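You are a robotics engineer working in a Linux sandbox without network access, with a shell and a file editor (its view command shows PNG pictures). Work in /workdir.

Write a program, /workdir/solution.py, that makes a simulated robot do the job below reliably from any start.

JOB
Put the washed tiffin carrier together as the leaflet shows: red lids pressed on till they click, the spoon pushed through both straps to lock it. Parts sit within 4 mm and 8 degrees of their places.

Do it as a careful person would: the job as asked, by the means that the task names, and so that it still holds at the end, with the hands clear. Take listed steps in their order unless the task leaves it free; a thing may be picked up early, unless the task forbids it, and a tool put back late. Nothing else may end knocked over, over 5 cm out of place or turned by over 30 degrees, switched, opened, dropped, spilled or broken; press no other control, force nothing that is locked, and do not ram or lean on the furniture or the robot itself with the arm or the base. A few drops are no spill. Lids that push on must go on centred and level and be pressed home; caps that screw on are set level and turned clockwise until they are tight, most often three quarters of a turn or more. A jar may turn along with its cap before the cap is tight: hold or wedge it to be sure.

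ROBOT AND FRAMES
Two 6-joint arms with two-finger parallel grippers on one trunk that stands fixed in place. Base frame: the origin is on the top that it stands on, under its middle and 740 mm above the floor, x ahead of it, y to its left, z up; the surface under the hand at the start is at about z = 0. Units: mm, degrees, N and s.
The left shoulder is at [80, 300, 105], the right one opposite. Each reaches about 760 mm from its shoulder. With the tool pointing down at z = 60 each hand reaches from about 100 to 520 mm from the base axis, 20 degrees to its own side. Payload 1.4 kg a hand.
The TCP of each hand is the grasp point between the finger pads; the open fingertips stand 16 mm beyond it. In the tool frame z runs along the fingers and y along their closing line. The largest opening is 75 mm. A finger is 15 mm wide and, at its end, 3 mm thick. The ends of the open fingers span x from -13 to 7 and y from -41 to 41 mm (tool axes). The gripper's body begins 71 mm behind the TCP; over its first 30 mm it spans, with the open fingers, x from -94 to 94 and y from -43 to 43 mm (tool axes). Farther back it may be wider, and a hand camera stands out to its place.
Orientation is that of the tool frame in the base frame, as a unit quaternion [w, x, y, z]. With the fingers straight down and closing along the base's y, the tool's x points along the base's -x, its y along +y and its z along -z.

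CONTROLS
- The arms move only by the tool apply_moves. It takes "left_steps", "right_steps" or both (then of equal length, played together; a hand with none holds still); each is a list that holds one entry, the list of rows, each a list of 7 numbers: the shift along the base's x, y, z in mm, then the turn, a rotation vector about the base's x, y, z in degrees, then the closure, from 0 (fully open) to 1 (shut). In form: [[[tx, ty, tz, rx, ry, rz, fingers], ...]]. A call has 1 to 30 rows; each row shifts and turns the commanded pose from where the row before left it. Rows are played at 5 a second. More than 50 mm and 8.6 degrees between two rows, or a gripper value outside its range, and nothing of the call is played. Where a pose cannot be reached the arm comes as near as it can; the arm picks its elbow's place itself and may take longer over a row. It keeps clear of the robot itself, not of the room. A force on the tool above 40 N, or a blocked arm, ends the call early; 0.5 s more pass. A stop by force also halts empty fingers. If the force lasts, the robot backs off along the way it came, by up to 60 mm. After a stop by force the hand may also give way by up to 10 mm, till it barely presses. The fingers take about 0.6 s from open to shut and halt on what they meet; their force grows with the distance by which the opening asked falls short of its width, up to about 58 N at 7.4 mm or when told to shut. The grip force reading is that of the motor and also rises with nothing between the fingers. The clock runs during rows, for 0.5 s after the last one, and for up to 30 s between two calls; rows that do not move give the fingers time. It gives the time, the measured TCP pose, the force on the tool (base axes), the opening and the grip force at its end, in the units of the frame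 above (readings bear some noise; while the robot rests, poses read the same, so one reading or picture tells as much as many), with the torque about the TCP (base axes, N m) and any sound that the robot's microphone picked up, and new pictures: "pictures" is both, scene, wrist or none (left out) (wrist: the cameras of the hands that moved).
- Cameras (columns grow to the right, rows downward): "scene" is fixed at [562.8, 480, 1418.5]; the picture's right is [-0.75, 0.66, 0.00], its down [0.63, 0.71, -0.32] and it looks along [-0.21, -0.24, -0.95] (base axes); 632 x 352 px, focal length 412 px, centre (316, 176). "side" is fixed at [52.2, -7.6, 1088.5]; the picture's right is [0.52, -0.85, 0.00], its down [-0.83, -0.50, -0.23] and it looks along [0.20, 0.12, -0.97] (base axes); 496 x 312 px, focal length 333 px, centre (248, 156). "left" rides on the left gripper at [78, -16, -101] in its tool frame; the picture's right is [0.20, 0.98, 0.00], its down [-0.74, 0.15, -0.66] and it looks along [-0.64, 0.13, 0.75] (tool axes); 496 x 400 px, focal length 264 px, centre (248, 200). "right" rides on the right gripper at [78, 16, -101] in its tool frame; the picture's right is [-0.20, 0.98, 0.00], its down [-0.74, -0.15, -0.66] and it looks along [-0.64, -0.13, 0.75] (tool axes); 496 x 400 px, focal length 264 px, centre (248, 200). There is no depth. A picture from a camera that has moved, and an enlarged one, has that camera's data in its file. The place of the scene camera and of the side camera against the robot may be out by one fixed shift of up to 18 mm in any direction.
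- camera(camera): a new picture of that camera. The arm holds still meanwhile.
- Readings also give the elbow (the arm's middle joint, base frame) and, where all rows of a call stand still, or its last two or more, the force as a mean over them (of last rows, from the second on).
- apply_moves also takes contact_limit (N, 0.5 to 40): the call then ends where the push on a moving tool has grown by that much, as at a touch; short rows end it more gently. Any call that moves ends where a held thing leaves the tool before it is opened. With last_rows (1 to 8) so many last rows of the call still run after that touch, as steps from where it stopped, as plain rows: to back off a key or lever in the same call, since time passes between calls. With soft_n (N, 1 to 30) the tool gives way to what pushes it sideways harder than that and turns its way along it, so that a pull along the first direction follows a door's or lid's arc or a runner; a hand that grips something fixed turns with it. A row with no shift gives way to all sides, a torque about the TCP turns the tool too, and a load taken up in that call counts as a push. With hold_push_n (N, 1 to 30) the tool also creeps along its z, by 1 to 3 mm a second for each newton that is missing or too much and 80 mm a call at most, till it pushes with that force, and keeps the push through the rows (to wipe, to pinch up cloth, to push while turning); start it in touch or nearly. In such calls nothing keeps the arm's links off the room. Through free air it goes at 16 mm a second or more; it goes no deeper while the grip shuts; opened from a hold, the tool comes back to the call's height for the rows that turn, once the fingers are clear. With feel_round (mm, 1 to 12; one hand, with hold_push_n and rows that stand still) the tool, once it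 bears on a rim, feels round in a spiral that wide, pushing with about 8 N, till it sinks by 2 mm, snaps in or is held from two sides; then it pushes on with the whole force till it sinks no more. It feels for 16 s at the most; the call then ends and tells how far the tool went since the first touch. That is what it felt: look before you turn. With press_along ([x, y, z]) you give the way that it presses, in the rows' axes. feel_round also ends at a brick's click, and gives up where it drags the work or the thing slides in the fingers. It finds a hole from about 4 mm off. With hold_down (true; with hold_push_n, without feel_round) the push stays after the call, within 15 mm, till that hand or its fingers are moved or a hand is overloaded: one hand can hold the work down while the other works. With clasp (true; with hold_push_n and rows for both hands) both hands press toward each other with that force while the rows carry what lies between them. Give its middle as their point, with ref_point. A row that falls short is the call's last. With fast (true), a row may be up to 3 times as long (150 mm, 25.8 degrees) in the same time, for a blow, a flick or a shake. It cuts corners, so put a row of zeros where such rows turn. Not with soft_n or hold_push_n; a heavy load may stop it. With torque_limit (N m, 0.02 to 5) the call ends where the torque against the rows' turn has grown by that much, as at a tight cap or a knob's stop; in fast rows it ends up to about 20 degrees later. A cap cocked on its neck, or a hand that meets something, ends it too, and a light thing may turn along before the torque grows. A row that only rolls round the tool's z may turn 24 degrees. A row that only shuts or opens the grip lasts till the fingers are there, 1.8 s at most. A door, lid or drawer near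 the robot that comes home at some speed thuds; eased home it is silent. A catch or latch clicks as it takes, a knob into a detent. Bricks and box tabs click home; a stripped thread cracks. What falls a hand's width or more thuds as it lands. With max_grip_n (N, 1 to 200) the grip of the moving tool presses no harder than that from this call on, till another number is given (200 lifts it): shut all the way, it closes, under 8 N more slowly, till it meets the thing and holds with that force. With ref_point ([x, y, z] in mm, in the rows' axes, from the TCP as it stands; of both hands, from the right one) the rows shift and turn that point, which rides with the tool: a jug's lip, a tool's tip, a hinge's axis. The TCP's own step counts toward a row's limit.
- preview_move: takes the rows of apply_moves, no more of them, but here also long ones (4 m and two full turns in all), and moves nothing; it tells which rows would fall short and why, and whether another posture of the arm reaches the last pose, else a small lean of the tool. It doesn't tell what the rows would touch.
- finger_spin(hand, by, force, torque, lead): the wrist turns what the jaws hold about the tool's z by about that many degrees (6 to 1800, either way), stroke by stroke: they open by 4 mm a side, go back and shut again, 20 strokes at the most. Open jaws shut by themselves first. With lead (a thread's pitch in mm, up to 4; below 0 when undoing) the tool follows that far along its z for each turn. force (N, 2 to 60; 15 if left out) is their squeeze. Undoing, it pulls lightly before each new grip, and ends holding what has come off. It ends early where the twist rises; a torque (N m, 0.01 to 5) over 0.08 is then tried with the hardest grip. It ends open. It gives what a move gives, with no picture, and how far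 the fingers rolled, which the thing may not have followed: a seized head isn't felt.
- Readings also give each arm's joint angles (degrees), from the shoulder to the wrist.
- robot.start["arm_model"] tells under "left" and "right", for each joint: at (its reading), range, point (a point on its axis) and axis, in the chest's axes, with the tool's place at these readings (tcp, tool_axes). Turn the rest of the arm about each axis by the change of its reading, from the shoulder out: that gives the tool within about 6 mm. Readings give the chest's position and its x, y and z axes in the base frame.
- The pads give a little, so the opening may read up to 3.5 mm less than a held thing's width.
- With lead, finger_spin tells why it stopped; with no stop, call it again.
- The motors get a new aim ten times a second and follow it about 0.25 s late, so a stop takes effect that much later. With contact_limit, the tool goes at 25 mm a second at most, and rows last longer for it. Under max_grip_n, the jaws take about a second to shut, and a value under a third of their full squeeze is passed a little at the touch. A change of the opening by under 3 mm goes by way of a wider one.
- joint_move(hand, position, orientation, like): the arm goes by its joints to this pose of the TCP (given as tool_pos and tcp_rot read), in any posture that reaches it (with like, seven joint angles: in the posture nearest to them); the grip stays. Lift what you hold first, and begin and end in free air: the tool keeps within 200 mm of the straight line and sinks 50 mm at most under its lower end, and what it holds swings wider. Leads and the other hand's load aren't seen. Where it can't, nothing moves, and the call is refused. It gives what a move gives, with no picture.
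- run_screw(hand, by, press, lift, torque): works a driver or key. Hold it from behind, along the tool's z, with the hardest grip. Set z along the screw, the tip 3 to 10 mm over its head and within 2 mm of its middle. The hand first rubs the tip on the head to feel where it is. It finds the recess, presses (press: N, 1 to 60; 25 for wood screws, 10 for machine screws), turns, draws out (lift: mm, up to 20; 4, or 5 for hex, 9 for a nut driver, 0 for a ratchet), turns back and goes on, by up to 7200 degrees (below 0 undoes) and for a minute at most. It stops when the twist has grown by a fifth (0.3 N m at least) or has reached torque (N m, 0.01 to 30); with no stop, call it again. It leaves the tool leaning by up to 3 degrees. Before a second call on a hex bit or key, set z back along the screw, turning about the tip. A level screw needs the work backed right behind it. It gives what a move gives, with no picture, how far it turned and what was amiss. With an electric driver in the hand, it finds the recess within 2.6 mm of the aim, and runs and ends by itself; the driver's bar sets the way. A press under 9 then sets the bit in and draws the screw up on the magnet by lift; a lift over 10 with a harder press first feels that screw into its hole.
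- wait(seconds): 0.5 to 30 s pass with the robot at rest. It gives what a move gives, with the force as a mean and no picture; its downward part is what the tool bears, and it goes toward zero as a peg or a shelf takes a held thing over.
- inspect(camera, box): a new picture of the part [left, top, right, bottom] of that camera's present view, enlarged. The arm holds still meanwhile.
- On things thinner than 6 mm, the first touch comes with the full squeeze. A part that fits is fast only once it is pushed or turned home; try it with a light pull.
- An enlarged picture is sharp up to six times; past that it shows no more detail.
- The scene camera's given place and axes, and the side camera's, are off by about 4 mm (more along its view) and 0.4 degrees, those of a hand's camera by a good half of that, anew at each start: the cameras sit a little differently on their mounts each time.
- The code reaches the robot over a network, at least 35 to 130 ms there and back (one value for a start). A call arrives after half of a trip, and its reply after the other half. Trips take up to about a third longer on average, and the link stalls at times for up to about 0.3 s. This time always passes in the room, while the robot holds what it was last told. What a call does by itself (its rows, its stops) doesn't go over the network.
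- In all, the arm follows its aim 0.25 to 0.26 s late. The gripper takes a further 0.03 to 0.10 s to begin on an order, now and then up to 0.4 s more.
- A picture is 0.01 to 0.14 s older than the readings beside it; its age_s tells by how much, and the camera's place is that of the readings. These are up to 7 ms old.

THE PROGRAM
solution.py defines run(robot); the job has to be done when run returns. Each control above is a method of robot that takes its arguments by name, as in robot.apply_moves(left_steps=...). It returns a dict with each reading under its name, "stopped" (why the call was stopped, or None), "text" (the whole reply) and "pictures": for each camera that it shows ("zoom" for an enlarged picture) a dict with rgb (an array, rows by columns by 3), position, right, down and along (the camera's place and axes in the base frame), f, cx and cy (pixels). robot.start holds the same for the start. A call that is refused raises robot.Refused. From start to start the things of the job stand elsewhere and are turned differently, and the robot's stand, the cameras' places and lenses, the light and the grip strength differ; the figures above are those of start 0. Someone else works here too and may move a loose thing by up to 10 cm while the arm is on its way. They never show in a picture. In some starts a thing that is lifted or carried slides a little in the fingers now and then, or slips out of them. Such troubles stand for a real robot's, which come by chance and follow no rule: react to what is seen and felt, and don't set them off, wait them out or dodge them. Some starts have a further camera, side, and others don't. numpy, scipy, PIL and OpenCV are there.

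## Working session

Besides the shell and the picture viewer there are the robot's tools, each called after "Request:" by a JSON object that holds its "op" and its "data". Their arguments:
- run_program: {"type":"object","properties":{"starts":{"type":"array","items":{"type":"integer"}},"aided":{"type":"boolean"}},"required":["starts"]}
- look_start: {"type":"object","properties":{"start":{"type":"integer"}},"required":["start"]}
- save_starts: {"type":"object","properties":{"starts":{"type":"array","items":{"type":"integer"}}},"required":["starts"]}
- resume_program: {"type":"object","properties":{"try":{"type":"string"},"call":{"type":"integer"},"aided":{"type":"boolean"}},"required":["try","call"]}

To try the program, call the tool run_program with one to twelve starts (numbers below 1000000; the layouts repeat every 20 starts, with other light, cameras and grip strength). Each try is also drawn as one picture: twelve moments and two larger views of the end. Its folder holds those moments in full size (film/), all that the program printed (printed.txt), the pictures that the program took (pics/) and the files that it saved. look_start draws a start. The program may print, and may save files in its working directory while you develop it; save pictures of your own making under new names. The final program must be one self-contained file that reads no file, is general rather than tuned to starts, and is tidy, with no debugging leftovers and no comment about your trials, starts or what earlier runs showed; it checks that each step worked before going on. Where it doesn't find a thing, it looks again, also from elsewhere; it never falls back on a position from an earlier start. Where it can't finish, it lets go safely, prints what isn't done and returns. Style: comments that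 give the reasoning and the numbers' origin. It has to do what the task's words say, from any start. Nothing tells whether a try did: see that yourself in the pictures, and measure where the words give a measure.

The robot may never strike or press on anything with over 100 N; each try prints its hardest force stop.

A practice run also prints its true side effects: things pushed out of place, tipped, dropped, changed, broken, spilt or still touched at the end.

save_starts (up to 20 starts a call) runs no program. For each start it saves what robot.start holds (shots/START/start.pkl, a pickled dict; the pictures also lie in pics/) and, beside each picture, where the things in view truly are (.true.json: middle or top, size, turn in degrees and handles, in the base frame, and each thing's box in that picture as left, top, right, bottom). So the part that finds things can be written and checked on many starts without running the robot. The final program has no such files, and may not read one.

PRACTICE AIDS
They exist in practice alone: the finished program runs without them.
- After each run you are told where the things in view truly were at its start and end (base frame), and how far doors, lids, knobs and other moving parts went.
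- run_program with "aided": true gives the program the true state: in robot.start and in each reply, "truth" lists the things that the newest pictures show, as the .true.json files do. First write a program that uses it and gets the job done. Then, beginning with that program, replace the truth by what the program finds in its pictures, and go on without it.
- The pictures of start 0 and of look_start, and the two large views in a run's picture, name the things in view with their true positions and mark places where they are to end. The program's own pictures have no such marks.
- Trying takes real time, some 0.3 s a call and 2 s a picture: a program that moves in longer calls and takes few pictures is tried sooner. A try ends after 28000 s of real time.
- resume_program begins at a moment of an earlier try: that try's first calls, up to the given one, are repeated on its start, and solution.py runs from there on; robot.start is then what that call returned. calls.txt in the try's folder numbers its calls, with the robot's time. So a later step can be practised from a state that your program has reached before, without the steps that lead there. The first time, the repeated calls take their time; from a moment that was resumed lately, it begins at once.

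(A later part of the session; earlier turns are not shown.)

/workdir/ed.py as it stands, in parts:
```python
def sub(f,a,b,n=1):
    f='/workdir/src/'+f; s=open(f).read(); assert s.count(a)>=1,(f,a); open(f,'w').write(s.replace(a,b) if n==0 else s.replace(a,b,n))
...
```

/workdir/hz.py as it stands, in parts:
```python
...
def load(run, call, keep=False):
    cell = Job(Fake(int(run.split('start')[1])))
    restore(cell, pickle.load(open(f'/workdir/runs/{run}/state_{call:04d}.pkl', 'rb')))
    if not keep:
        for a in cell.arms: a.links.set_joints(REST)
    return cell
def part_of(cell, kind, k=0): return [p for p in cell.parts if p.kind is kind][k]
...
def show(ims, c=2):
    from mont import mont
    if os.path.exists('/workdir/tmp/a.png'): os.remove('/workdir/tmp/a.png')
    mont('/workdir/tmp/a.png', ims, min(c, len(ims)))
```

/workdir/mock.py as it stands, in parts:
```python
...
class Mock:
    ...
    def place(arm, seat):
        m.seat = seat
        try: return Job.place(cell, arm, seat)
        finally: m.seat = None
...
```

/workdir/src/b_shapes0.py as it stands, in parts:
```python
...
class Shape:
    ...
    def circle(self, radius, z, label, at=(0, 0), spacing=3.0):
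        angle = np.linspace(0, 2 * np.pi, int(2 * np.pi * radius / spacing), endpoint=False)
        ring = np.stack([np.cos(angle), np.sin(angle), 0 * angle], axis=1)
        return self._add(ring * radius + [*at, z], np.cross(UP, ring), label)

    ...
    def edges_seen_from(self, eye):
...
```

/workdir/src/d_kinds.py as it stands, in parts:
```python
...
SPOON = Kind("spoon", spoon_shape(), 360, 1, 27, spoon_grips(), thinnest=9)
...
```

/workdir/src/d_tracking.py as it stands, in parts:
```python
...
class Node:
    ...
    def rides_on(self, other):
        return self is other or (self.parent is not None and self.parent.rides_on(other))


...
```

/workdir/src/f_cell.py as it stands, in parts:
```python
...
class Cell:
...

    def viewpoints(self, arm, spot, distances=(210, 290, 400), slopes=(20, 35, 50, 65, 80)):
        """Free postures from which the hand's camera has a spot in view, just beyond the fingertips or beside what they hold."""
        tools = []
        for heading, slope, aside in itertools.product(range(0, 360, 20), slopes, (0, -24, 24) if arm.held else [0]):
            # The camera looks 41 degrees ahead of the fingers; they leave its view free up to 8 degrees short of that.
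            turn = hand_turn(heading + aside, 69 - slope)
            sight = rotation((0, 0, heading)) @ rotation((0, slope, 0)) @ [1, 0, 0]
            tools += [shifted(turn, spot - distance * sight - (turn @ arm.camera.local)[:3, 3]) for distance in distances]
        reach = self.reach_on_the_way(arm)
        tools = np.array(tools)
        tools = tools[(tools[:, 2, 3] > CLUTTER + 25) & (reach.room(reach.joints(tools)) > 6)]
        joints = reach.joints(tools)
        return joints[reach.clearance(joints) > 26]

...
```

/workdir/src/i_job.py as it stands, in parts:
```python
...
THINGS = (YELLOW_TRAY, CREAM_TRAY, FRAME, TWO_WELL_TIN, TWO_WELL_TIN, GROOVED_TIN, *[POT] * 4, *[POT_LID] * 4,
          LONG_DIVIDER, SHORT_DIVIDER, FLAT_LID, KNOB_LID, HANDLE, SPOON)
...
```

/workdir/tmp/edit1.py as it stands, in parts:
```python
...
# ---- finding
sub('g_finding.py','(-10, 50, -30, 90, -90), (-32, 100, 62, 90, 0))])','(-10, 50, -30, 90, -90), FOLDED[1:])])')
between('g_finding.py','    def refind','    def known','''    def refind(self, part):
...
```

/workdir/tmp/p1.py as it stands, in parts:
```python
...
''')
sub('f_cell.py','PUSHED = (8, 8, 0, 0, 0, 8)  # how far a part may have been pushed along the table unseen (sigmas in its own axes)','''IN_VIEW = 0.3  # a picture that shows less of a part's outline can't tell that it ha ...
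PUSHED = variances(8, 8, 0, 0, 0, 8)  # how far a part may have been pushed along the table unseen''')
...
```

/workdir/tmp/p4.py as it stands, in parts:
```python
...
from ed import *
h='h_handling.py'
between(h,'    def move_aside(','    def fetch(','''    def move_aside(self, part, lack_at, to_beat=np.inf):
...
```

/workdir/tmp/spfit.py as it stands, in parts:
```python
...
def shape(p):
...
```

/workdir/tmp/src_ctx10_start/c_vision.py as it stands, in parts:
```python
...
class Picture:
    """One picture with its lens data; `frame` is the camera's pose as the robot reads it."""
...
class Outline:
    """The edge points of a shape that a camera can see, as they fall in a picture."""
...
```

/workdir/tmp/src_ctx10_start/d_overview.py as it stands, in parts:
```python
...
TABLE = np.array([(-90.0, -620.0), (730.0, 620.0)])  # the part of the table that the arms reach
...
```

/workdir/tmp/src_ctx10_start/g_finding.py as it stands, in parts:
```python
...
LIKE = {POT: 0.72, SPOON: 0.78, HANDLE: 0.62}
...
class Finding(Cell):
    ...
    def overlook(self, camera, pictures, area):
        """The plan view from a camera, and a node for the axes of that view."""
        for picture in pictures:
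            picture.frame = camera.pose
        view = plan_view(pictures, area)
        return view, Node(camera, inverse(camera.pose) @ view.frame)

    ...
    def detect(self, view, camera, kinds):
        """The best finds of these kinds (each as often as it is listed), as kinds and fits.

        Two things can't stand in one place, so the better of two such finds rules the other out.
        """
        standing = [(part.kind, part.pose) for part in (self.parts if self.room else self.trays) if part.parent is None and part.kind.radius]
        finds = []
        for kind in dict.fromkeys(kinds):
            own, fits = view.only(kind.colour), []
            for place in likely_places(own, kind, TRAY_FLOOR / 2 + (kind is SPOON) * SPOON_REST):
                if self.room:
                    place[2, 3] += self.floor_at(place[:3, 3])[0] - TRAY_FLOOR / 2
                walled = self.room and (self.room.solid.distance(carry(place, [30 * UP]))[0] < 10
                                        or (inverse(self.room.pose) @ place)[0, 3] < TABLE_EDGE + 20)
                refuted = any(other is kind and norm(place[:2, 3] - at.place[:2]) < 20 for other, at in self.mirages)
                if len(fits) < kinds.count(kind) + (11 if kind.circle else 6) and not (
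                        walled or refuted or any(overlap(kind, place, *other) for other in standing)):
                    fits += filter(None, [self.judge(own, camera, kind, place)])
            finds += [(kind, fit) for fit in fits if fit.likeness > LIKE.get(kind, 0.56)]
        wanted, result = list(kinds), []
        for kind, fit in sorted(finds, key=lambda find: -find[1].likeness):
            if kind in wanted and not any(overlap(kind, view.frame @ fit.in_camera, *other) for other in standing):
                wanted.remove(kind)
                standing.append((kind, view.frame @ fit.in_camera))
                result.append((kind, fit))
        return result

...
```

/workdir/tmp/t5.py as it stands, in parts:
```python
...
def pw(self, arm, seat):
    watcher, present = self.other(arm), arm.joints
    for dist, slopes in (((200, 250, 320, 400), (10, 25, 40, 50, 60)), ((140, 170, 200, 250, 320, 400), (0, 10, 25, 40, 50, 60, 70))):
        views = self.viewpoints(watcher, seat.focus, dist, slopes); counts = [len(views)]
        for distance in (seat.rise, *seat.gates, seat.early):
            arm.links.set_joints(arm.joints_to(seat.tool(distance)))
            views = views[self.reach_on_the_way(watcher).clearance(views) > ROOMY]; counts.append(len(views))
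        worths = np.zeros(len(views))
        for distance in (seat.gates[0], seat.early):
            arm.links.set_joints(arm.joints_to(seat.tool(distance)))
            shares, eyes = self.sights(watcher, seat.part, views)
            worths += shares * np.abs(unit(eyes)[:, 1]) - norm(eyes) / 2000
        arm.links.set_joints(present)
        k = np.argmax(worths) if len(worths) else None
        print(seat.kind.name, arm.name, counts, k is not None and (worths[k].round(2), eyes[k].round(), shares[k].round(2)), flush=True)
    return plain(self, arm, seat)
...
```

```bash
cd /workdir && python3 - <<'EOF'
from ed import *
sub('f_cell.py', '''    def viewpoints(self, arm, spot, distances=(210, 290, 400), slopes=(20, 35, 50, 65, 80)):''', '''    def viewpoints(self, arm, spot, distances=(210, 290, 400), slopes=(20, 35, 50, 65, 80), askance=False):''')
sub('f_cell.py', '''(0, -24, 24) if arm.held else [0]):''', '''(0, -24, 24) if arm.held or askance else [0]):''')
sub('h_handling.py', '''(200, 250, 320, 400), (10, 25, 40, 50, 60))''', '''(200, 250, 320, 400), (0, 10, 25, 40, 50, 60), askance=True)''')
EOF
./build.sh e9.py; sed -i 's/for dist, slopes in .*/for dist, slopes in (((200, 250, 320, 400), (0, 10, 25, 40, 50, 60)),):/; s/dist, slopes); counts/dist, slopes, True); counts/' tmp/t5.py
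python3 tmp/t5.py 3 5 > tmp/o1.txt & python3 tmp/t5.py 0 4 > tmp/o2.txt; wait; cat tmp/o1.txt tmp/o2.txt
```

```text
2780 solution.py
layout 3
long divider left [50, 50, 47, 47] (np.float64(0.5), array([-145.,  251.,  154.]), np.float64(0.39))
short divider right [5, 5, 5, 4, 4] (np.float64(0.03), array([ -84., -231.,   65.]), np.float64(0.0))
spoon right [21, 21, 21, 19, 14] (np.float64(0.57), array([-169., -161.,    0.]), np.float64(0.71))
layout 5
long divider left [75, 75, 74, 72] (np.float64(0.46), array([-158.,  188.,  225.]), np.float64(0.6))
short divider left [65, 65, 63, 63, 62] (np.float64(0.39), array([-50., 286., 157.]), np.float64(0.28))
spoon right [43, 43, 43, 38, 34] (np.float64(1.21), array([  23., -200.,    0.]), np.float64(0.71))
layout 0
long divider left [93, 93, 92, 92] (np.float64(0.59), array([-99., 273., 154.]), np.float64(0.4))
short divider left [76, 76, 74, 74, 74] (np.float64(0.38), array([-50., 286., 157.]), np.float64(0.28))
spoon right [75, 75, 75, 65, 60] (np.float64(1.42), array([ 108., -235.,    0.]), np.float64(0.85))
layout 4
long divider right [58, 58, 57, 57] (np.float64(0.72), array([ 84., 230., 225.]), np.float64(0.66))
short divider right [41, 41, 38, 36, 33] (np.float64(0.38), array([ 50., 286., 157.]), np.float64(0.28))
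spoon left [91, 91, 91, 80, 74] (np.float64(1.19), array([ 23., 200.,   0.]), np.float64(0.72))
```

```bash
cd /workdir && python3 - <<'EOF'
from ed import *
sub('h_handling.py', '''(0, 10, 25, 40, 50, 60), askance=True)''', '''(10, 25, 40, 50, 60), askance=True)''')
EOF
./build.sh e9.py; sed -i 's/(0, 10, 25, 40, 50, 60))/(10, 25, 40, 50, 60))/' tmp/t5.py; python3 tmp/t5.py 3; cat sv.py; cat hz.py; grep -h "found spoon" runs/025*/log.txt
```

```text
2780 solution.py
layout 3
long divider left [33, 33, 31, 31] (np.float64(0.5), array([-145.,  251.,  154.]), np.float64(0.39))
short divider right [3, 3, 3, 2, 2] (np.float64(0.03), array([ -84., -231.,   65.]), np.float64(0.0))
spoon right [17, 17, 17, 15, 10] (np.float64(0.51), array([-166., -158.,   43.]), np.float64(0.66))
from vt import *
import pickle
def rundir(st): return sorted(glob.glob(f'runs/009_start{st}')+glob.glob(f'runs/016_start{st}')+glob.glob(f'runs/017_start{st}'))[-1]
def tiles(st):
    d=rundir(st); z=sorted(glob.glob(d+'/pics/*_zoom.png')); s=sorted(glob.glob(d+'/pics/*_scene.png'))[-1]
    ps=[Picture(loadpic(p[:-4])) for p in [s]+z]
    return [p for p in ps if norm(p.frame[:3,3]-ps[0].frame[:3,3])<1]
NAMES = {'tiffin frame': FRAME, 'two-well tin': TWO_WELL_TIN, 'pickle pot': POT, 'deep grooved tin': GROOVED_TIN, 'long divider': LONG_DIVIDER, 'short divider': SHORT_DIVIDER, 'flat inner lid': FLAT_LID, 'black-knobbed lid': KNOB_LID, 'carrying handle': HANDLE, 'locking spoon': SPOON, 'pickle pot lid': POT_LID}
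def truth(st):
    out={}
    for f in glob.glob(f'shots/{st}/pics/*.true.json'):
        j=json.load(open(f)); j=j if isinstance(j,list) else next(v for v in j.values() if isinstance(v,list))
        for x in j: out[(x['name'],tuple(x['centre']))]=x
    return [(NAMES[x['name']],np.array(x['centre']),x['yaw']) for x in out.values()]
# offline harness: from hz import *; cell = load('017_start0', 435)
import glob, pickle, os
_cwd = os.getcwd(); os.makedirs('/workdir/tmp/h', exist_ok=True); os.chdir('/workdir/tmp/h')
exec(''.join(open(f).read() for f in sorted(glob.glob('/workdir/src/[a-z]_*.py'))), globals())
os.chdir(_cwd)
def say(*a): print(*a)
class Fake:
    Refused = Exception; truth = None
    def __init__(s, n): s.start = pickle.load(open(f'/workdir/shots/{n % 20}/start.pkl', 'rb'))
def load(run, call, keep=False):
    cell = Job(Fake(int(run.split('start')[1])))
    restore(cell, pickle.load(open(f'/workdir/runs/{run}/state_{call:04d}.pkl', 'rb')))
    if not keep:
        for a in cell.arms: a.links.set_joints(REST)
    return cell
def part_of(cell, kind, k=0): return [p for p in cell.parts if p.kind is kind][k]
def sees(run):
    f = open(f'/workdir/runs/{run}/sees.pkl', 'rb'); R = []
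    while True:
        try: R.append(pickle.load(f))
        except EOFError: return R
def goto(cell, run, n, R={}):
    """set the arms as at picture n; returns picture, arm"""
    R[run] = R.get(run) or sees(run); r = next(r for r in R[run] if r['n'] == n)
    files = [p for p in sorted(glob.glob(f'/workdir/runs/{run}/pics/*.png'), key=lambda p: int(os.path.basename(p).split('_')[0])) if not os.path.basename(p).startswith('000')]
    for a in cell.arms:
        moved = norm((r['joints'][a.name] - a.joints) * MM_PER_DEGREE)
        if moved > 1.5: a.links.set_joints(r["joints"][a.name]); cell.belief.fade(a.tool, np.exp(-(moved + 20) / 300), WOBBLE * np.interp(180 - lean_of(a.links.pose), (35, 60), (1, 3.5)))
        a.links.set_joints(r['joints'][a.name])
    p = Picture(dict(rgb=cv2.imread(files[r['pic'] - 1])[..., ::-1], f=r['f'], cx=r['centre'][0] + .5, cy=r['centre'][1] + .5, position=(0, 0, 0), right=(1, 0, 0), down=(0, 1, 0), along=(0, 0, 1))); p.n = n
    return p, next(a for a in cell.arms if a.name == r['cam'])
def draw(cell, p, arm, parts, box=None, s=4, g=1.0):
    x0, y0, x1, y1 = box or (0, 0, p.width, p.height)
    im = cv2.resize(p.rgb[y0:y1, x0:x1, ::-1], None, fx=s, fy=s, interpolation=cv2.INTER_CUBIC); im = (255 * (im / 255.) ** g).astype(np.uint8)
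    for k, part in enumerate(parts):
        for q in Outline(p, part.shape, cell.belief.relative(part, arm.camera)[0], cell.blockers(arm.camera, part)).pixels:
            cv2.circle(im, tuple((((q + .5 - (x0, y0)) * s - .5) * 16).round().astype(int).tolist()), 14, [(0, 255, 0), (255, 128, 0), (0, 0, 255), (255, 0, 255), (0, 255, 255)][k % 5], -1, cv2.LINE_AA, 4)
    return im
def show(ims, c=2):
    from mont import mont
    if os.path.exists('/workdir/tmp/a.png'): os.remove('/workdir/tmp/a.png')
    mont('/workdir/tmp/a.png', ims, min(c, len(ims)))
[12 9s] found spoon [246. -91.  13.] -89 0.89
[12 9s] found spoon [ 234. -103.   14.] -90 0.89
[14 16s] found spoon [ 193. -232.   14.] -90 0.83
[12 10s] found spoon [243. -90.  14.] -90 0.87
[16 13s] found spoon [ 191. -247.   14.] -90 0.9
[12 9s] found spoon [ 238. -109.   13.] -90 0.88
[12 10s] found spoon [240. -99.  14.] -90 0.9
[17 18s] found spoon [248. -99.  14.] -91 0.92
[13 13s] found spoon [238. -74.  14.] -90 0.85
[17 17s] found spoon [ 198. -232.   14.] -89 0.91
```

```bash
cd /workdir && ls runs/025_start21/pics | head -30; sed -n 1,72p src/d_overview.py; grep -n "def loadpic" -A8 vt.py
```

```text
000_left.json
000_left.png
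000_right.json
000_right.png
000_scene.json
000_scene.png
000_side.json
000_side.png
004_scene.json
004_scene.png
005_zoom.json
005_zoom.png
006_zoom.json
006_zoom.png
007_zoom.json
007_zoom.png
008_zoom.json
008_zoom.png
009_zoom.json
009_zoom.png
010_zoom.json
010_zoom.png
011_zoom.json
011_zoom.png
012_zoom.json
012_zoom.png
013_zoom.json
013_zoom.png
017_left.json
017_left.png

# ======================================================================================
# Finding parts anywhere on the table
# ======================================================================================

TABLE = np.array([(-90.0, -620.0), (730.0, 620.0)])  # the part of the table that the arms reach


def lens_matrix(picture):
    """From a direction in the base frame to a pixel."""
    return np.array([[picture.f, 0, picture.centre[0]], [0, picture.f, picture.centre[1]], [0, 0, 1]]) @ picture.frame[:3, :3].T


def plan_view(pictures, area=TABLE):
    """Pictures from one place, pieced together and redrawn as if that camera looked straight down.

    A millimetre of the table is a pixel. Whatever is level keeps its true shape in this view.
    The first picture only fills what the others leave out.
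    """
    eye, (height, width) = pictures[0].frame[:3, 3], (area[1] - area[0]).astype(int)
    view = Picture(dict(rgb=np.zeros((height, width, 3), np.uint8), f=eye[2], cx=area[1, 1] - eye[1], cy=area[1, 0] - eye[0],
                        position=eye, right=(0, -1, 0), down=(-1, 0, 0), along=(0, 0, -1)))
    total, weights = np.full((height, width, 3), 1e-4 * pictures[0].rgb.mean(), np.float32), np.full((height, width), 1e-4, np.float32)
    for picture in pictures:
        rows, columns = (np.minimum(np.arange(n), np.arange(n)[::-1]) for n in (picture.height, picture.width))
        fading = np.minimum(np.minimum.outer(rows, columns), 25).astype(np.float32) ** 2 * (1e-4 if picture is pictures[0] else 1)
        mapping = lens_matrix(picture) @ np.linalg.inv(lens_matrix(view))
        weight = cv2.warpPerspective(fading, mapping, (width, height), flags=cv2.WARP_INVERSE_MAP | cv2.INTER_LINEAR)
        total += weight[..., None] * cv2.warpPerspective(picture.rgb, mapping, (width, height), borderMode=cv2.BORDER_REPLICATE,
                                                         flags=cv2.WARP_INVERSE_MAP | cv2.INTER_LINEAR)
        weights += weight
    view.rgb = np.rint(total / weights[..., None]).astype(np.uint8)
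    return view


def likely_places(view, kind, floor):
    """Poses at which a kind's outline from above lies best on a plan view's edges."""
    step = 2
    # Each feature gets as many points, however short its edges are.
    features = [np.flatnonzero(kind.plan_labels == label) for label in np.unique(kind.plan_labels)]
    chosen = np.concatenate([f[np.linspace(0, len(f) - 1, 60 // len(features)).astype(int)] for f in features])
    points, tangents = kind.plan[chosen], kind.plan_tangents[chosen]
    depth = view.frame[2, 3] - floor - kind.level
    reach = norm(points).max() * view.f / depth
    # Turns that move the outline's far end by about five pixels; one turn will do for a circle.
    yaws = [0.0] if kind.circle else np.arange(0, kind.period, np.degrees(5 / reach))
    border = int(reach / step) + 2
    maps = np.pad((100 * nearness(2.0 if kind.circle else 3.0)).astype(np.int16)[view.gaps[:, ::step, ::step]], [(0, 0), (border,) * 2, (border,) * 2])
    height, width = np.array(maps.shape[1:]) - 2 * border
    best, best_yaw = np.zeros((height, width), np.float32), np.zeros((height, width))
    for yaw in yaws:
        turn = view.frame[:3, :3].T @ rotation((0, 0, yaw))
        shifts = np.rint((points @ turn.T)[:, :2] * view.f / depth / step).astype(int) + border
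        total = np.zeros((height, width), np.int16)
        for (column, row), direction in zip(shifts, direction_bins(np.cross(UP, tangents) @ turn.T)):
            total += maps[direction, row:row + height, column:column + width]
        best_yaw[total > best] = yaw
        best = np.maximum(best, total)
    best /= 100 * len(points)
    # Where edges of all directions crowd, anything fits.
    crowd = cv2.blur(maps.mean(axis=0, dtype=np.float32), (border, border))[border:-border, border:-border] / 100
    best = (best - crowd) / (1.05 - crowd)
    rows, columns = np.nonzero((best == cv2.dilate(best, np.ones((9, 9)))) & (best > 0.3))
    for k in np.argsort(-best[rows, columns])[:60]:
        across = (step * np.array([columns[k], rows[k]]) - view.centre) * depth / view.f
        top = carry(view.frame, (*across, depth))
        yield upright(*top[:2], floor, best_yaw[rows[k], columns[k]])


def overlap(kind, place, other, at):
    """Whether two things would stand in each other."""
    return any(a.covers(carry(inverse(p) @ q, b.plan * 0.8)).any() for a, p, b, q in ((kind, place, other, at), (other, at, kind, place)))
4:def loadpic(path):
5-    d=json.load(open(path+'.json')); d={k:(np.array(v) if isinstance(v,list) else v) for k,v in d.items()}
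6-    d['rgb']=cv2.imread(path+'.png')[:,:,::-1].copy(); return d
7-def draw(pic,items,s=2,crop=None,gain=1.0):
8-    im=cv2.resize(np.clip(pic.rgb[:,:,::-1]*gain,0,255).astype(np.uint8),None,fx=s,fy=s,interpolation=cv2.INTER_CUBIC); allp=[]
9-    for it in items:
10-        o=Outline(pic,*it[:3]); col=it[3] if len(it)>3 else (0,0,255)
11-        for p in o.pixels: cv2.circle(im,tuple((((p+.5)*s-.5)*16).round().astype(int).tolist()),10,col,-1,cv2.LINE_AA,4)
12-        allp.append(o.pixels)
```

```bash
cd /workdir && cat > tmp/t6.py <<'EOF'
from hz import *
import json, sys
def loadpic(path):
    d=json.load(open(path+'.json')); d={k:(np.array(v) if isinstance(v,list) else v) for k,v in d.items()}
    d['rgb']=cv2.imread(path+'.png')[:,:,::-1].copy(); return d
for d in sorted(glob.glob('/workdir/runs/025_start*')):
    run = os.path.basename(d); first = int(sorted(glob.glob(d + '/state_*.pkl'))[0][-8:-4]); cell = load(run, first)
    files = sorted(glob.glob(d + '/pics/0[0-4]*.png')); groups = []
    for f in files:
        n = os.path.basename(f)
        if n.startswith('000'): continue
        if n.endswith(('scene.png', 'side.png')): groups.append((n[4:-4], [f]))
        elif n.endswith('zoom.png'): groups[-1][1].append(f)
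        else: break
    spoon = part_of(cell, SPOON); cell.parts = [p for p in cell.parts if not p.rides_on(spoon)]
    for name, fs in groups:
        view, cam = cell.overlook(cell.posts[name], [Picture(loadpic(f[:-4])) for f in fs], TABLE)
        LIKE[SPOON] = 0.3
        out = cell.detect(view, cam, [SPOON] * 3)
        print(run, name, spoon.place.round(), [(round(f.likeness, 2), (view.frame @ f.in_camera)[:2, 3].round().tolist()) for _, f in out], flush=True)
EOF
python3 tmp/t6.py 2>&1 | sed 's/np.float64//g'
```

```text
025_start21 scene [236. -91.  14.] [(0.9, [236.0, -93.0]), (0.57, [208.0, -210.0]), (0.5, [332.0, 61.0])]
025_start23 scene [236. -93.  14.] [(0.89, [236.0, -93.0]), (0.57, [538.0, -17.0]), (0.56, [407.0, -327.0])]
025_start23 scene [236. -93.  14.] [(0.88, [236.0, -93.0]), (0.58, [536.0, 102.0]), (0.58, [404.0, -323.0])]
025_start23 scene [236. -93.  14.] [(0.9, [235.0, -92.0]), (0.6, [532.0, 199.0]), (0.58, [544.0, -16.0])]
025_start23 side [236. -93.  14.] [(0.62, [220.0, -83.0]), (0.61, [-43.0, -111.0]), (0.57, [458.0, 571.0])]
025_start24 scene [ 185. -240.   14.] [(0.87, [483.0, -313.0]), (0.77, [186.0, -241.0]), (0.54, [506.0, 24.0])]
025_start24 scene [ 185. -240.   14.] [(0.85, [484.0, -315.0]), (0.6, [441.0, -92.0]), (0.56, [185.0, -241.0])]
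025_start25 scene [236. -90.  14.] [(0.88, [237.0, -91.0]), (0.6, [542.0, 74.0]), (0.5, [194.0, -196.0])]
025_start27 scene [ 186. -239.   17.] [(0.89, [187.0, -240.0]), (0.53, [505.0, -34.0]), (0.49, [430.0, 428.0])]
025_start28 scene [ 235. -111.   13.] [(0.91, [235.0, -113.0]), (0.54, [466.0, 39.0]), (0.5, [532.0, 209.0])]
025_start30 scene [239. -93.  14.] [(0.89, [239.0, -93.0]), (0.58, [536.0, -9.0])]
025_start32 scene [234. -90.  14.] [(0.91, [234.0, -90.0]), (0.61, [527.0, -127.0]), (0.54, [532.0, 427.0])]
025_start34 scene [237. -91.  14.] [(0.87, [236.0, -90.0]), (0.58, [490.0, 61.0]), (0.53, [213.0, -215.0])]
025_start34 scene [237. -91.  14.] [(0.86, [237.0, -90.0]), (0.57, [554.0, 99.0]), (0.57, [428.0, 63.0])]
025_start36 scene [ 188. -242.   14.] [(0.87, [186.0, -241.0]), (0.64, [502.0, -45.0]), (0.54, [384.0, -89.0])]
025_start36 scene [ 188. -242.   14.] [(0.81, [151.0, -240.0]), (0.7, [184.0, -241.0]), (0.58, [387.0, -88.0])]
025_start36 scene [ 188. -242.   14.] [(0.9, [187.0, -242.0]), (0.53, [699.0, -422.0]), (0.45, [386.0, -90.0])]
```

```bash
cd /workdir && cat >> tmp/t6.py <<'EOF'
        if run.endswith(('24', '36')):
            for _, f in out[:2]:
                px = Outline(view, SPOON.shape, f.in_camera).pixels; c = px.mean(0).astype(int); x0, y0 = np.maximum(c - (130, 60), 0)
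                im = cv2.resize(view.rgb[y0:y0 + 120, x0:x0 + 260, ::-1], None, fx=2, fy=2, interpolation=cv2.INTER_CUBIC); raw = im.copy()
                for q in px: cv2.circle(im, tuple(((q + .5 - (x0, y0)) * 2).astype(int).tolist()), 1, (0, 255, 0), -1)
                IM += [raw, im]
show(IM[:16], 4)
EOF
sed -i "s/^for d in sorted(glob.glob('\/workdir\/runs\/025_start\*')):/IM = []\nfor d in ['\/workdir\/runs\/025_start24', '\/workdir\/runs\/025_start36']:/" tmp/t6.py; python3 tmp/t6.py 2>&1 | sed 's/np.float64//g'; grep found runs/025_start24/log.txt
```

```text
025_start24 scene [ 185. -240.   14.] [(0.87, [483.0, -313.0]), (0.77, [186.0, -241.0]), (0.54, [506.0, 24.0])]
025_start24 scene [ 185. -240.   14.] [(0.85, [484.0, -315.0]), (0.6, [441.0, -92.0]), (0.56, [185.0, -241.0])]
025_start36 scene [ 188. -242.   14.] [(0.87, [186.0, -241.0]), (0.64, [502.0, -45.0]), (0.54, [384.0, -89.0])]
025_start36 scene [ 188. -242.   14.] [(0.81, [151.0, -240.0]), (0.7, [184.0, -241.0]), (0.58, [387.0, -88.0])]
025_start36 scene [ 188. -242.   14.] [(0.9, [187.0, -242.0]), (0.53, [699.0, -422.0]), (0.45, [386.0, -90.0])]
[14 16s] found yellow tray [332. 265.  -0.] 179 0.91
[14 16s] found cream tray [ 327. -272.   -0.] 180 1.0
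[14 16s] found knobbed lid [415. 345.   4.] 0 0.99
[14 16s] found two-well tin [251. 189.   4.] 129 0.81
[14 16s] found flat lid [ 427. -168.    4.] 0 0.76
[14 16s] found two-well tin [255. 349.   4.] 128 0.76
[14 16s] found deep tin [411. 185.   4.] 128 0.69
[14 16s] found frame [310.   8.  -0.] 90 0.65
[14 16s] found red lid [ 274. -113.    4.] 0 0.99
[14 16s] found red lid [ 326. -206.    4.] 0 0.98
[14 16s] found pot [  33. -164.    0.] 0 0.98
[14 16s] found pot [133.  -9.   0.] 0 0.84
[14 16s] found spoon [ 193. -232.   14.] -90 0.83
[14 16s] found pot [ 265. -275.    4.] 0 0.77
[14 16s] found pot [ 552. -339.    0.] 0 0.74
[27 40s] found red lid [ 335. -293.    4.] 0 0.99
[27 40s] found red lid [ 459. -423.    4.] 0 0.99
[27 40s] found long divider [ 452. -324.    4.] 90 0.86
[27 40s] found short divider [ 402. -323.    4.] 90 0.78
[27 40s] found handle [ 297. -430.    4.] 180 0.78
```

View /workdir/tmp/a.png

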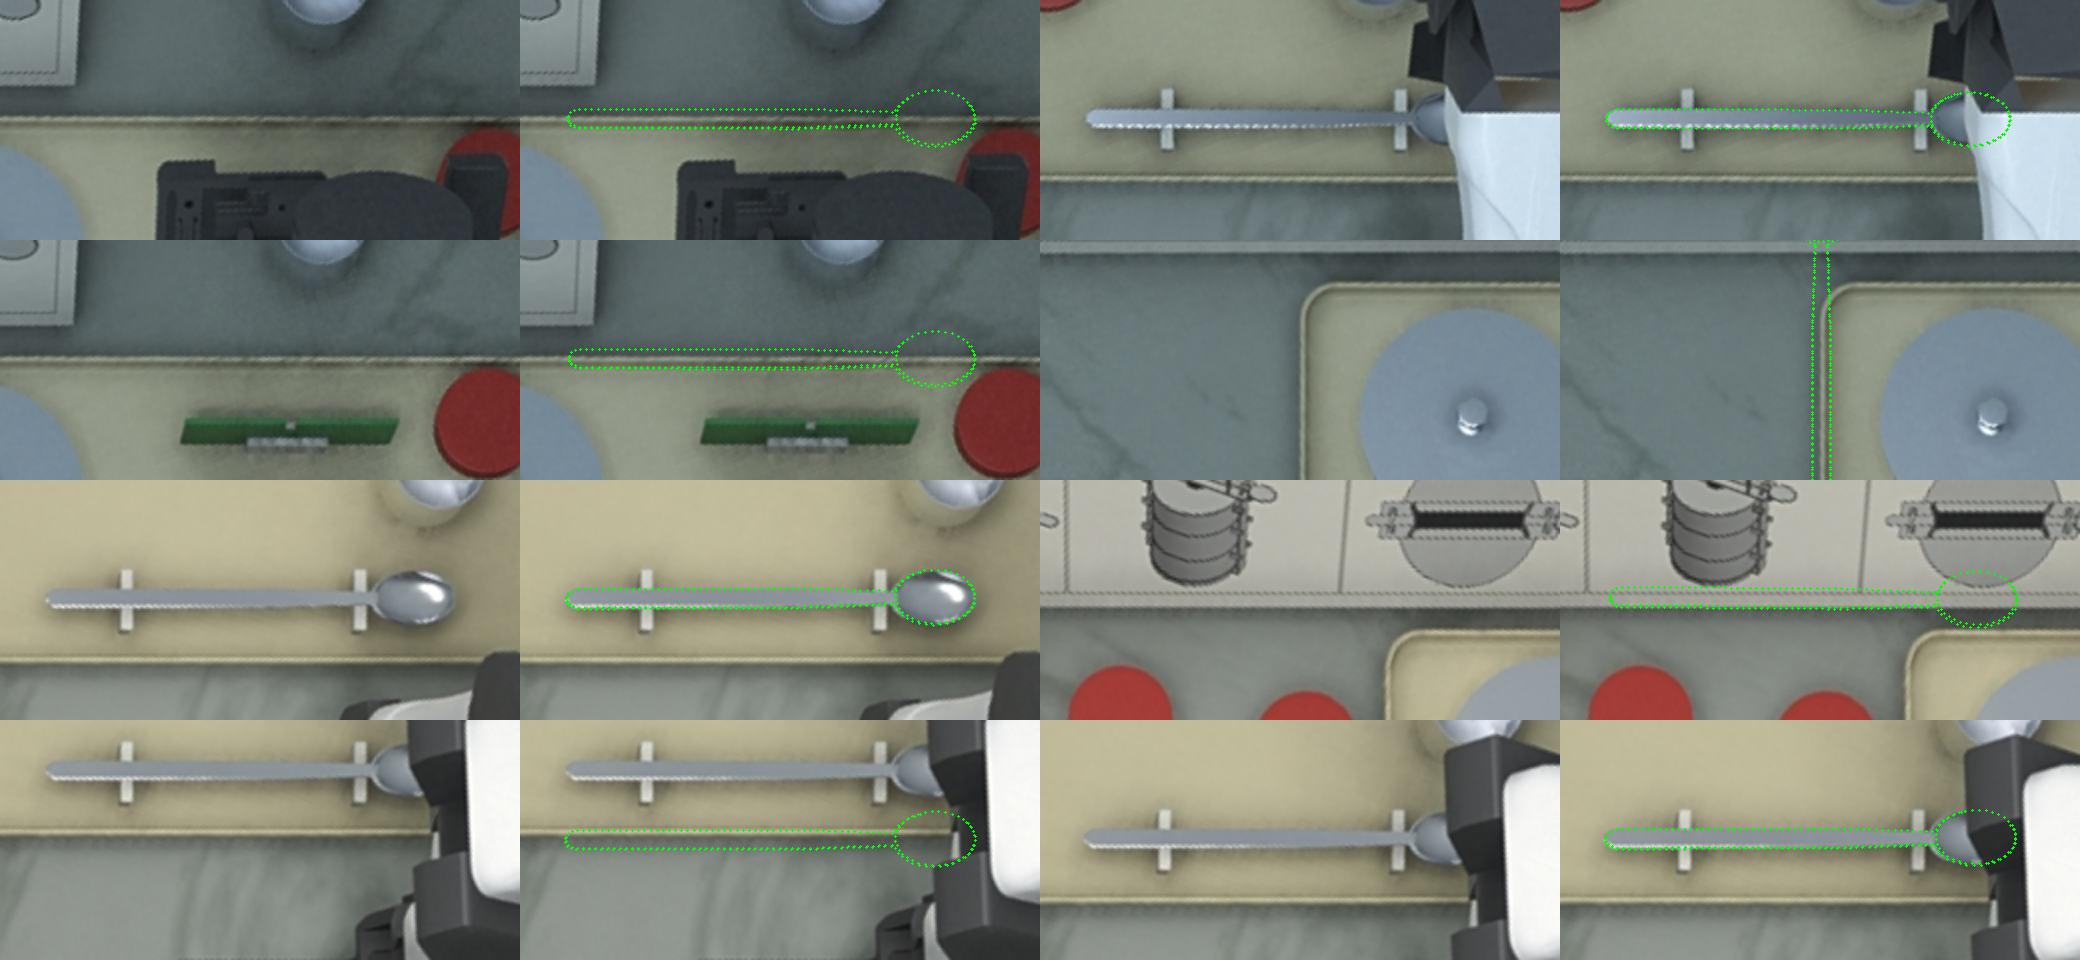

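```bash
cd /workdir && cat src/c_vision.py src/d_tracking.py
```

```text
# ======================================================================================
# Pictures, and fitting a part's edges to them
# ======================================================================================


class Picture:
    """One picture with its lens data; `frame` is the camera's pose as the robot reads it."""

    BINS = 12  # edge directions told apart in the coarse search

    def __init__(self, data):
        self.rgb = np.ascontiguousarray(data["rgb"])
        self.height, self.width = self.rgb.shape[:2]
        self.f = float(data["f"])
        self.centre = np.array([data["cx"], data["cy"]]) - 0.5  # pixel middles are at n + 0.5
        axes = np.stack([data["right"], data["down"], data["along"]], axis=1)
        self.frame = pose(data["position"], Rotation.from_matrix(axes).as_matrix())

    def pixels(self, points):
        """Where points, given in the camera's axes, show."""
        return self.centre + self.f * points[..., :2] / np.maximum(points[..., 2:], 1.0)

    def inside(self, pixels, border=3):
        return ((pixels >= border) & (pixels < np.array([self.width, self.height]) - border)).all(-1)

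    @staticmethod
    def sample(image, pixels):
        flat = pixels.reshape(-1, pixels.shape[-2], 2).astype(np.float32)
        values = cv2.remap(image, flat, None, cv2.INTER_LINEAR, borderMode=cv2.BORDER_REPLICATE)
        return values.reshape(pixels.shape[:-1] + image.shape[2:])

    def slopes(self):
        """Colour slopes along columns and rows, in units of the picture's own grain."""
        # The root evens out the contrast of edges in dark and in bright places.
        smooth = cv2.GaussianBlur(np.sqrt(self.rgb.astype(np.float32) + 8), (0, 0), 0.8)
        dx = cv2.Scharr(smooth, -1, 1, 0) / 32
        dy = cv2.Scharr(smooth, -1, 0, 1) / 32
        grain = np.percentile(norm(dx[::3, ::3]) + norm(dy[::3, ::3]), 35) / 2
        scale = np.float32(1 / np.clip(grain, 0.035, 0.08))
        return dx * scale, dy * scale

    def gaps(self):
        """For each edge direction, a map of the distance to the nearest such edge, in quarter pixels."""
        dx, dy = self.slopes
        xx, yy, xy = (np.einsum("ijk,ijk->ij", a, b) for a, b in ((dx, dx), (dy, dy), (dx, dy)))
        angle = 0.5 * np.arctan2(2 * xy, xx - yy)
        strength = 20 * np.sqrt(np.hypot(xx - yy, 2 * xy))
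        edges = cv2.Canny((strength * np.cos(angle)).astype(np.int16), (strength * np.sin(angle)).astype(np.int16),
                          45, 90, L2gradient=True) > 0
        maps = []
        for k in range(self.BINS):
            free = np.ones(edges.shape, np.uint8)
            free[edges] = np.abs(wrapped(np.degrees(angle[edges]) - 180 * k / self.BINS, 180)) > 16
            maps.append(cv2.convertScaleAbs(np.minimum(cv2.distanceTransform(free, cv2.DIST_L2, 3), 64), alpha=4))
        return np.stack(maps)

    def only(self, colour):
        """The same picture, but blind to edges that don't border on this colour (None: any)."""
        if colour is None:
            return self
        hue, spread, saturation = colour
        hsv = cv2.cvtColor(cv2.blur(self.rgb, (2, 2)), cv2.COLOR_RGB2HSV_FULL).astype(np.float32)
        right = (np.abs(wrapped(hsv[..., 0] * 360 / 256 - hue)) < spread) & (hsv[..., 1] > 255 * saturation) & (hsv[..., 2] > 25)
        near = cv2.dilate(cv2.erode(right.astype(np.uint8), np.ones((2, 2))), np.ones((9, 9)))
        result = copy.copy(self)
        result.slopes = [slope * near[..., None] for slope in self.slopes]
        vars(result).pop("gaps", None)
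        return result


def nearness(reach):
    """For each value of a map of gaps: 1 on an edge, fading over `reach` pixels."""
    return 1 / (1 + (np.arange(256, dtype=np.float32) / 4 / reach) ** 2)


def direction_bins(normals):
    return np.round(np.arctan2(normals[:, 1], normals[:, 0]) * Picture.BINS / np.pi).astype(int) % Picture.BINS


def balanced(values, labels):
    """A mean over edge points in which a small feature (a knob, a prong) counts nearly as much as a long edge."""
    _, feature, counts = np.unique(labels, return_inverse=True, return_counts=True)
    return float(np.average(values, weights=np.minimum(counts, 20)[feature] / counts[feature]))


class Outline:
    """The edge points of a shape that a camera can see, as they fall in a picture."""

    def __init__(self, picture, shape, in_camera, blockers=()):
        eye = inverse(in_camera)[:3, 3]
        points, tangents, labels = shape.edges_seen_from(eye)
        seen = carry(in_camera, points)
        keep = picture.inside(picture.pixels(seen)) & (seen[:, 2] > 20)
        for solid, solid_in_camera in blockers:
            back = inverse(solid_in_camera)
            keep[keep] = ~solid.hides(carry(back, seen[keep]), back[:3, 3])
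        points, seen, self.labels = points[keep], seen[keep], labels[keep]
        self.count = len(points)
        self.pixels = picture.pixels(seen)
        # How a point's pixel moves when the point moves along the shape's own axes.
        lens = np.zeros((self.count, 2, 3))
        lens[:, 0, 0] = lens[:, 1, 1] = 1
        lens[:, :, 2] = -seen[:, :2] / seen[:, 2:]
        lens = (lens * (picture.f / seen[:, 2])[:, None, None]) @ in_camera[:3, :3]
        along = unit(np.einsum("nij,nj->ni", lens, tangents[keep]))
        self.normals = np.stack([-along[:, 1], along[:, 0]], axis=1)
        swing = np.radians(np.cross(np.eye(3)[None], points[:, None]))
        self.motion = np.concatenate([lens, lens @ np.swapaxes(swing, 1, 2)], axis=2)
        self.across = np.einsum("ni,nij->nj", self.normals, self.motion)
        self.points = points

    def lie(self, picture, reach):
        """How well the outline lies near clear edges, from 0 to 1."""
        return balanced(self.edges_nearby(picture, reach)[1].max(axis=1), self.labels) if self.count else 0.0

    def edges_nearby(self, picture, reach):
        """Across each point: the offsets (pixels) of the picture's edges and how clear they are."""
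        offsets = np.arange(-reach, reach + 0.25, 0.5)
        spots = self.pixels[:, None] + offsets[None, :, None] * self.normals[:, None]
        nx, ny = self.normals[:, None, :1], self.normals[:, None, 1:]
        along = np.stack([-self.normals[:, 1], self.normals[:, 0]], axis=1)[:, None]
        dx, dy = (sum(picture.sample(slope, spots + k * along) for k in (-1.5, 0, 1.5)) / 3
                  for slope in picture.slopes)
        across, sideways = norm(dx * nx + dy * ny), norm(dy * nx - dx * ny)
        before, here, after = across[:, :-2], across[:, 1:-1], across[:, 2:]
        peak = (here > before) & (here >= after) & (here > 2 * sideways[:, 1:-1]) & (here > 1.6)
        vertex = 0.25 * (before - after) / np.minimum(before - 2 * here + after, -1e-6)
        return offsets[1:-1] + np.clip(vertex, -0.5, 0.5), peak * here ** 2 / (here ** 2 + 16)


class Fit:
    """A shape's pose in a camera's axes, how sure it is, and how much of the outline backs it."""

    def __init__(self, in_camera, information, matched, labels):
        self.in_camera, self.information = in_camera, information
        self.matched, self.labels = matched, labels
        self.count = len(matched)
        self.support, self.likeness = float(matched.mean()), balanced(matched, labels)


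def search_pose(picture, shape, guess, covariance, blockers, size):
    """The few poses within the uncertainty of a guess whose outlines lie best on the edges.

    A swarm of poses is drawn from the uncertainty and scored on blurred edge maps; the best
    breed the next, narrower swarm, which is scored on sharper maps.
    """
    outline = Outline(picture, shape, guess, blockers)
    if outline.count < 12:
        return []
    chosen = np.linspace(0, outline.count - 1, min(outline.count, 140)).astype(int)
    points, bins = outline.points[chosen].astype(np.float32), direction_bins(outline.normals[chosen])
    values, vectors = np.linalg.eigh(covariance)
    root = vectors * np.sqrt(np.maximum(values, 1e-12))
    effect = outline.across[chosen] @ root  # pixels across the edges for each sigma
    gains, ways = np.linalg.eigh(effect.T @ effect / len(chosen))
    gains = np.sqrt(np.maximum(gains, 1e-9))
    rng = np.random.default_rng(0)

    def scores(swarm, reach):
        steps = swarm @ root.T
        frames = np.zeros((len(swarm), 4, 4), np.float32)
        frames[:, :3, :3], frames[:, :3, 3], frames[:, 3, 3] = rotation(steps[:, 3:]), steps[:, :3], 1
        pixels = np.rint(picture.pixels(carry(guess @ frames, points))).astype(int)
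        gaps = picture.gaps[bins, np.clip(pixels[..., 1], 0, picture.height - 1), np.clip(pixels[..., 0], 0, picture.width - 1)]
        return nearness(reach)[gaps].mean(axis=1) - 0.004 * (swarm ** 2).sum(axis=1)

    def best_apart(swarm, score, spacing, count):
        spots, picked = swarm @ ways * gains, []
        score = score.copy()
        while len(picked) < count and np.isfinite(score).any():
            picked.append(int(np.argmax(score)))
            score[norm(spots - spots[picked[-1]]) < spacing] = -np.inf
        return swarm[picked]

    reaches = [r for r in (10, 5, 2.5) if r < gains.max() / 1.5] + [1.2]
    swarm = rng.normal(size=(size, 6)) * 1.3
    swarm[0] = 0
    for reach in reaches:
        for share in (1.0, 0.5):
            parents = best_apart(swarm, scores(swarm, reach), share * reach, size // 180)
            spread = np.minimum(0.6 * share * reach / gains, 0.7)
            swarm = np.repeat(parents, 50, axis=0)
            swarm += (rng.normal(size=swarm.shape) * spread) @ ways.T * (np.arange(len(swarm)) % 50 > 0)[:, None]
    return [nudged(guess, root @ best) for best in best_apart(swarm, scores(swarm, 1.2), 1.5, 1 + size // 1000)]


def refine_pose(picture, shape, start, guess, covariance, blockers=()):
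    """Least squares on the distances between outline and edges; far or faint edges count less.

    Blur makes dark things look smaller and bright ones larger. So a seventh unknown lets the
    outline swell by a fraction of a pixel, lest that be taken for a change of distance.
    """
    prior = np.pad(np.linalg.inv(covariance), (0, 1))
    prior[6, 6] = 1 / 0.35 ** 2
    current, fit = start, None
    for sigma in (2.0, 1.2, 0.8):
        outline = Outline(picture, shape, current, blockers)
        if outline.count < 12:
            return None
        spokes = outline.pixels - outline.pixels.mean(axis=0)
        across = np.column_stack([outline.across, (outline.normals * spokes).sum(axis=1) / norm(spokes).mean()])
        offsets, clarity = outline.edges_nearby(picture, 3 * sigma + 1)
        away, step = np.append(step_between(guess, current), 0), np.zeros(7)
        for _ in range(4):
            misfit = offsets - (across @ step)[:, None]
            likely = clarity * np.exp(-0.5 * (misfit / sigma) ** 2)
            likely /= likely.sum(axis=1, keepdims=True) + 0.12
            # Neighbouring points share their errors: some 30 of them are independent, each to 0.5 pixel.
            weight = min(1.0, 30 / outline.count) / 0.5 ** 2
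            information = weight * (across.T * likely.sum(axis=1)) @ across
            pull = weight * across.T @ (likely * offsets).sum(axis=1)
            step = np.linalg.solve(information + prior, pull - prior @ away)
        current = nudged(current, step[:6])
        misfit = offsets - (across @ step)[:, None]
        matched = np.minimum((clarity * np.exp(-0.5 * (misfit / 1.0) ** 2)).max(axis=1) / 0.6, 1)
        swell = information[:6, 6]
        information = information[:6, :6] - np.outer(swell, swell) / (information[6, 6] + prior[6, 6])
        fit = Fit(current, information, matched, outline.labels)
    fit.surprise = float(step_between(guess, current) @ prior[:6, :6] @ step_between(guess, current))
    fit.score = fit.support - 0.004 * fit.surprise
    return fit


def fit_pose(picture, shape, guess, covariance, blockers=(), size=3000):
    """The best fit of a shape near a guess of its pose in the camera's axes, or None."""
    starts = search_pose(picture, shape, guess, covariance, blockers, size)
    fits = [refine_pose(picture, shape, start, guess, covariance, blockers) for start in starts]
    return max((fit for fit in fits if fit), key=lambda fit: fit.score, default=None)

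# ======================================================================================
# Where things are: a tree of poses, with one Kalman filter for all their errors
#
# The arms' readings are off by several degrees, and the cameras sit loosely on their mounts.
# These errors stay put, so each picture of a part also teaches the filter about the arm.
# ======================================================================================


def variances(*sigmas):
    return np.diag(np.square(np.array(sigmas, float)))


def passed_down(local):
    """How a small step of a pose shows in the axes of another that is fixed to it at `local`."""
    turn, result = local[:3, :3].T, np.zeros((6, 6))
    result[:3, :3] = result[3:, 3:] = turn
    result[:3, 3:] = turn @ np.radians(np.cross(np.eye(3), local[:3, 3])).T
    return result


class Node:
    """A pose relative to a parent (None: the base frame). Its error is a step in its own axes."""

    def __init__(self, parent, local):
        self.parent, self.local, self.slot = parent, local, None

    @property
    def pose(self):
        return self.local if self.parent is None else self.parent.pose @ self.local

    @property
    def place(self):
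        return self.pose[:3, 3]

    def own_sway(self):
        return np.eye(6)

    def correct(self, step):
        self.local = nudged(self.local, step)

    def rides_on(self, other):
        return self is other or (self.parent is not None and self.parent.rides_on(other))


class Links(Node):
    """The tool's pose from the joints. The errors: six joint offsets, and the arm's shift and tilt on its foot."""

    def __init__(self, side, joints):
        self.parent, self.slot, self.side = None, None, side
        self.home, self.errors = joints, np.zeros(11)
        self.set_joints(joints)

    def set_joints(self, joints):
        self.joints = joints
        trials = self.errors + np.vstack([np.zeros(11), 0.01 * np.eye(11)])
        mounts = np.tile(np.eye(4), (len(trials), 1, 1))
        mounts[:, :3, :3] = rotation(np.pad(trials[:, 9:], ((0, 0), (0, 1))))
        # The readings are truest where the hand starts, so the shift counts from there.
        homes = mounts @ tool_pose(self.side, self.home + trials[:, :6])
        mounts = shifted(mounts, trials[:, 6:9] + tool_pose(self.side, self.home)[:3, 3] - homes[:, :3, 3])
        tools = mounts @ tool_pose(self.side, joints + trials[:, :6])
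        self.offsets, self.mount, self.local = self.errors[:6], mounts[0], tools[0]
        steps = inverse(tools[0]) @ tools[1:]
        self._sway = np.hstack([steps[:, :3, 3], rotation_vector(steps)]).T / 0.01

    def own_sway(self):
        return self._sway

    def correct(self, step):
        self.errors = self.errors + step
        self.set_joints(self.joints)


class Part(Node):
    def __init__(self, kind, parent, local):
        super().__init__(parent, local)
        self.kind, self.shape = kind, kind.shape
        self.confirmed = False  # whether a hand's camera has seen it from close by
        self.seat = None  # where it was last left

    @property
    def solid(self):
        return Placed(self.shape, self.pose)

    @property
    def lineage(self):
        """The part, and one after the other the parts that it stands on."""
        return [self] + (self.parent.lineage if isinstance(self.parent, Part) else [])

    @property
    def footing(self):
        return self.lineage[-1]


class Belief:
    """The joint uncertainty of all nodes."""

    def __init__(self):
        self.nodes, self.covariance = [], np.zeros((0, 0))

    def add(self, node, *sigmas):
        size = len(self.covariance)
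        node.slot = slice(size, size + len(sigmas))
        self.covariance = np.pad(self.covariance, (0, len(sigmas)))
        self.nodes.append(node)
        self.loosen(node, variances(*sigmas))
        return node

    def loosen(self, node, covariance):
        self.covariance[node.slot, node.slot] += covariance

    def sway(self, node):
        """The step of a node's pose in the base frame for each error of the state."""
        if node is None:
            return np.zeros((6, len(self.covariance)))
        result = passed_down(node.local) @ self.sway(node.parent)
        if node.slot:
            result[:, node.slot] += node.own_sway()
        return result

    def relative(self, node, base):
        """A node's pose in the axes of another, and the sway of that."""
        local = node.pose if base is None else inverse(base.pose) @ node.pose
        return local, self.sway(node) - passed_down(local) @ self.sway(base)

    def doubt(self, node, base):
        sway = self.relative(node, base)[1]
        return sway @ self.covariance @ sway.T

    def learn(self, node, base, found, information, doubt):
        """Take in a fit of a node's relative pose that was made with `doubt` as its prior."""
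        local, sway = self.relative(node, base)
        cross = self.covariance @ sway.T
        change = cross @ np.linalg.solve(doubt, step_between(local, found))
        self.covariance -= cross @ np.linalg.solve(np.eye(6) + information @ doubt, information) @ cross.T
        self.covariance = (self.covariance + self.covariance.T) / 2
        for other in self.nodes:
            other.correct(change[other.slot])

    def assume(self, node, base, local, information):
        """Take in that a node stands at this relative pose."""
        doubt = self.doubt(node, base) + 1e-6 * np.eye(6)
        present = self.relative(node, base)[0]
        step = doubt @ np.linalg.solve(np.eye(6) + information @ doubt, information @ step_between(present, local))
        self.learn(node, base, nudged(present, step), information, doubt)

    def transform(self, node, rows):
        """Replace a node's errors by this blend of all errors."""
        self.covariance[node.slot] = rows @ self.covariance
        self.covariance[:, node.slot] = self.covariance @ rows.T

    def hand_over(self, node, parent):
        """From now on the node moves with this parent."""
        node.local, sway = self.relative(node, parent)
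        node.parent = parent
        self.transform(node, sway)

    def reset(self, node, parent, local, *sigmas):
        """Forget where a node was."""
        node.parent, node.local = parent, local
        self.transform(node, np.zeros((6, len(self.covariance))))
        self.loosen(node, variances(*sigmas))

    def fade(self, node, kept, sigmas):
        """Let a small error partly give way to a fresh one of this size."""
        rows = np.zeros((6, len(self.covariance)))
        rows[:, node.slot] = kept * np.eye(6)
        self.transform(node, rows)
        node.local = nudged(np.eye(4), kept * step_between(np.eye(4), node.local))
        self.loosen(node, (1 - kept ** 2) * variances(*sigmas))
```

```bash
cd /workdir && python3 - <<'EOF'
from ed import *
sub('g_finding.py', '''            finds += [(kind, fit) for fit in fits if fit.likeness > LIKE.get(kind, 0.56)]
''', '''            # Each feature has to show: but for its bowl, the spoon looks like any straight rim.
            finds += [(kind, fit) for fit in fits if fit.likeness > LIKE.get(kind, 0.56)
                      and all((fit.labels == label).sum() >= 20 for label in set(kind.plan_labels))]
''')
EOF
python3 tmp/t6.py 2>&1 | sed 's/np.float64//g'; python3 - <<'EOF'
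from hz import *
for k in set(THINGS): print(k.name, {l: int((k.shape.edges_seen_from(np.array([100., 300, 1400]))[2] == l).sum()) for l in set(k.plan_labels)})
EOF
```

```text
025_start24 scene [ 185. -240.   14.] [(0.77, [186.0, -241.0]), (0.55, [484.0, -239.0]), (0.54, [506.0, 24.0])]
025_start24 scene [ 185. -240.   14.] [(0.56, [185.0, -241.0]), (0.51, [498.0, 57.0]), (0.51, [492.0, -252.0])]
025_start36 scene [ 188. -242.   14.] [(0.87, [186.0, -241.0]), (0.64, [502.0, -45.0]), (0.54, [384.0, -89.0])]
025_start36 scene [ 188. -242.   14.] [(0.7, [184.0, -241.0]), (0.58, [387.0, -88.0]), (0.55, [702.0, -448.0])]
025_start36 scene [ 188. -242.   14.] [(0.9, [187.0, -242.0]), (0.53, [699.0, -422.0]), (0.45, [386.0, -90.0])]
short divider {np.str_('rim'): 195}
cream tray {np.str_('rim'): 252}
pot {np.str_('rim'): 136}
spoon {np.str_('bowl'): 65, np.str_('shaft'): 164}
flat lid {np.str_('rim'): 197}
long divider {np.str_('rim'): 221}
deep tin {np.str_('rim'): 245}
yellow tray {np.str_('rim'): 236}
knobbed lid {np.str_('rim'): 201}
red lid {np.str_('rim'): 125}
two-well tin {np.str_('rim'): 245}
handle {np.str_('slot'): 56, np.str_('plate'): 148}
frame {np.str_('ring'): 313}
```

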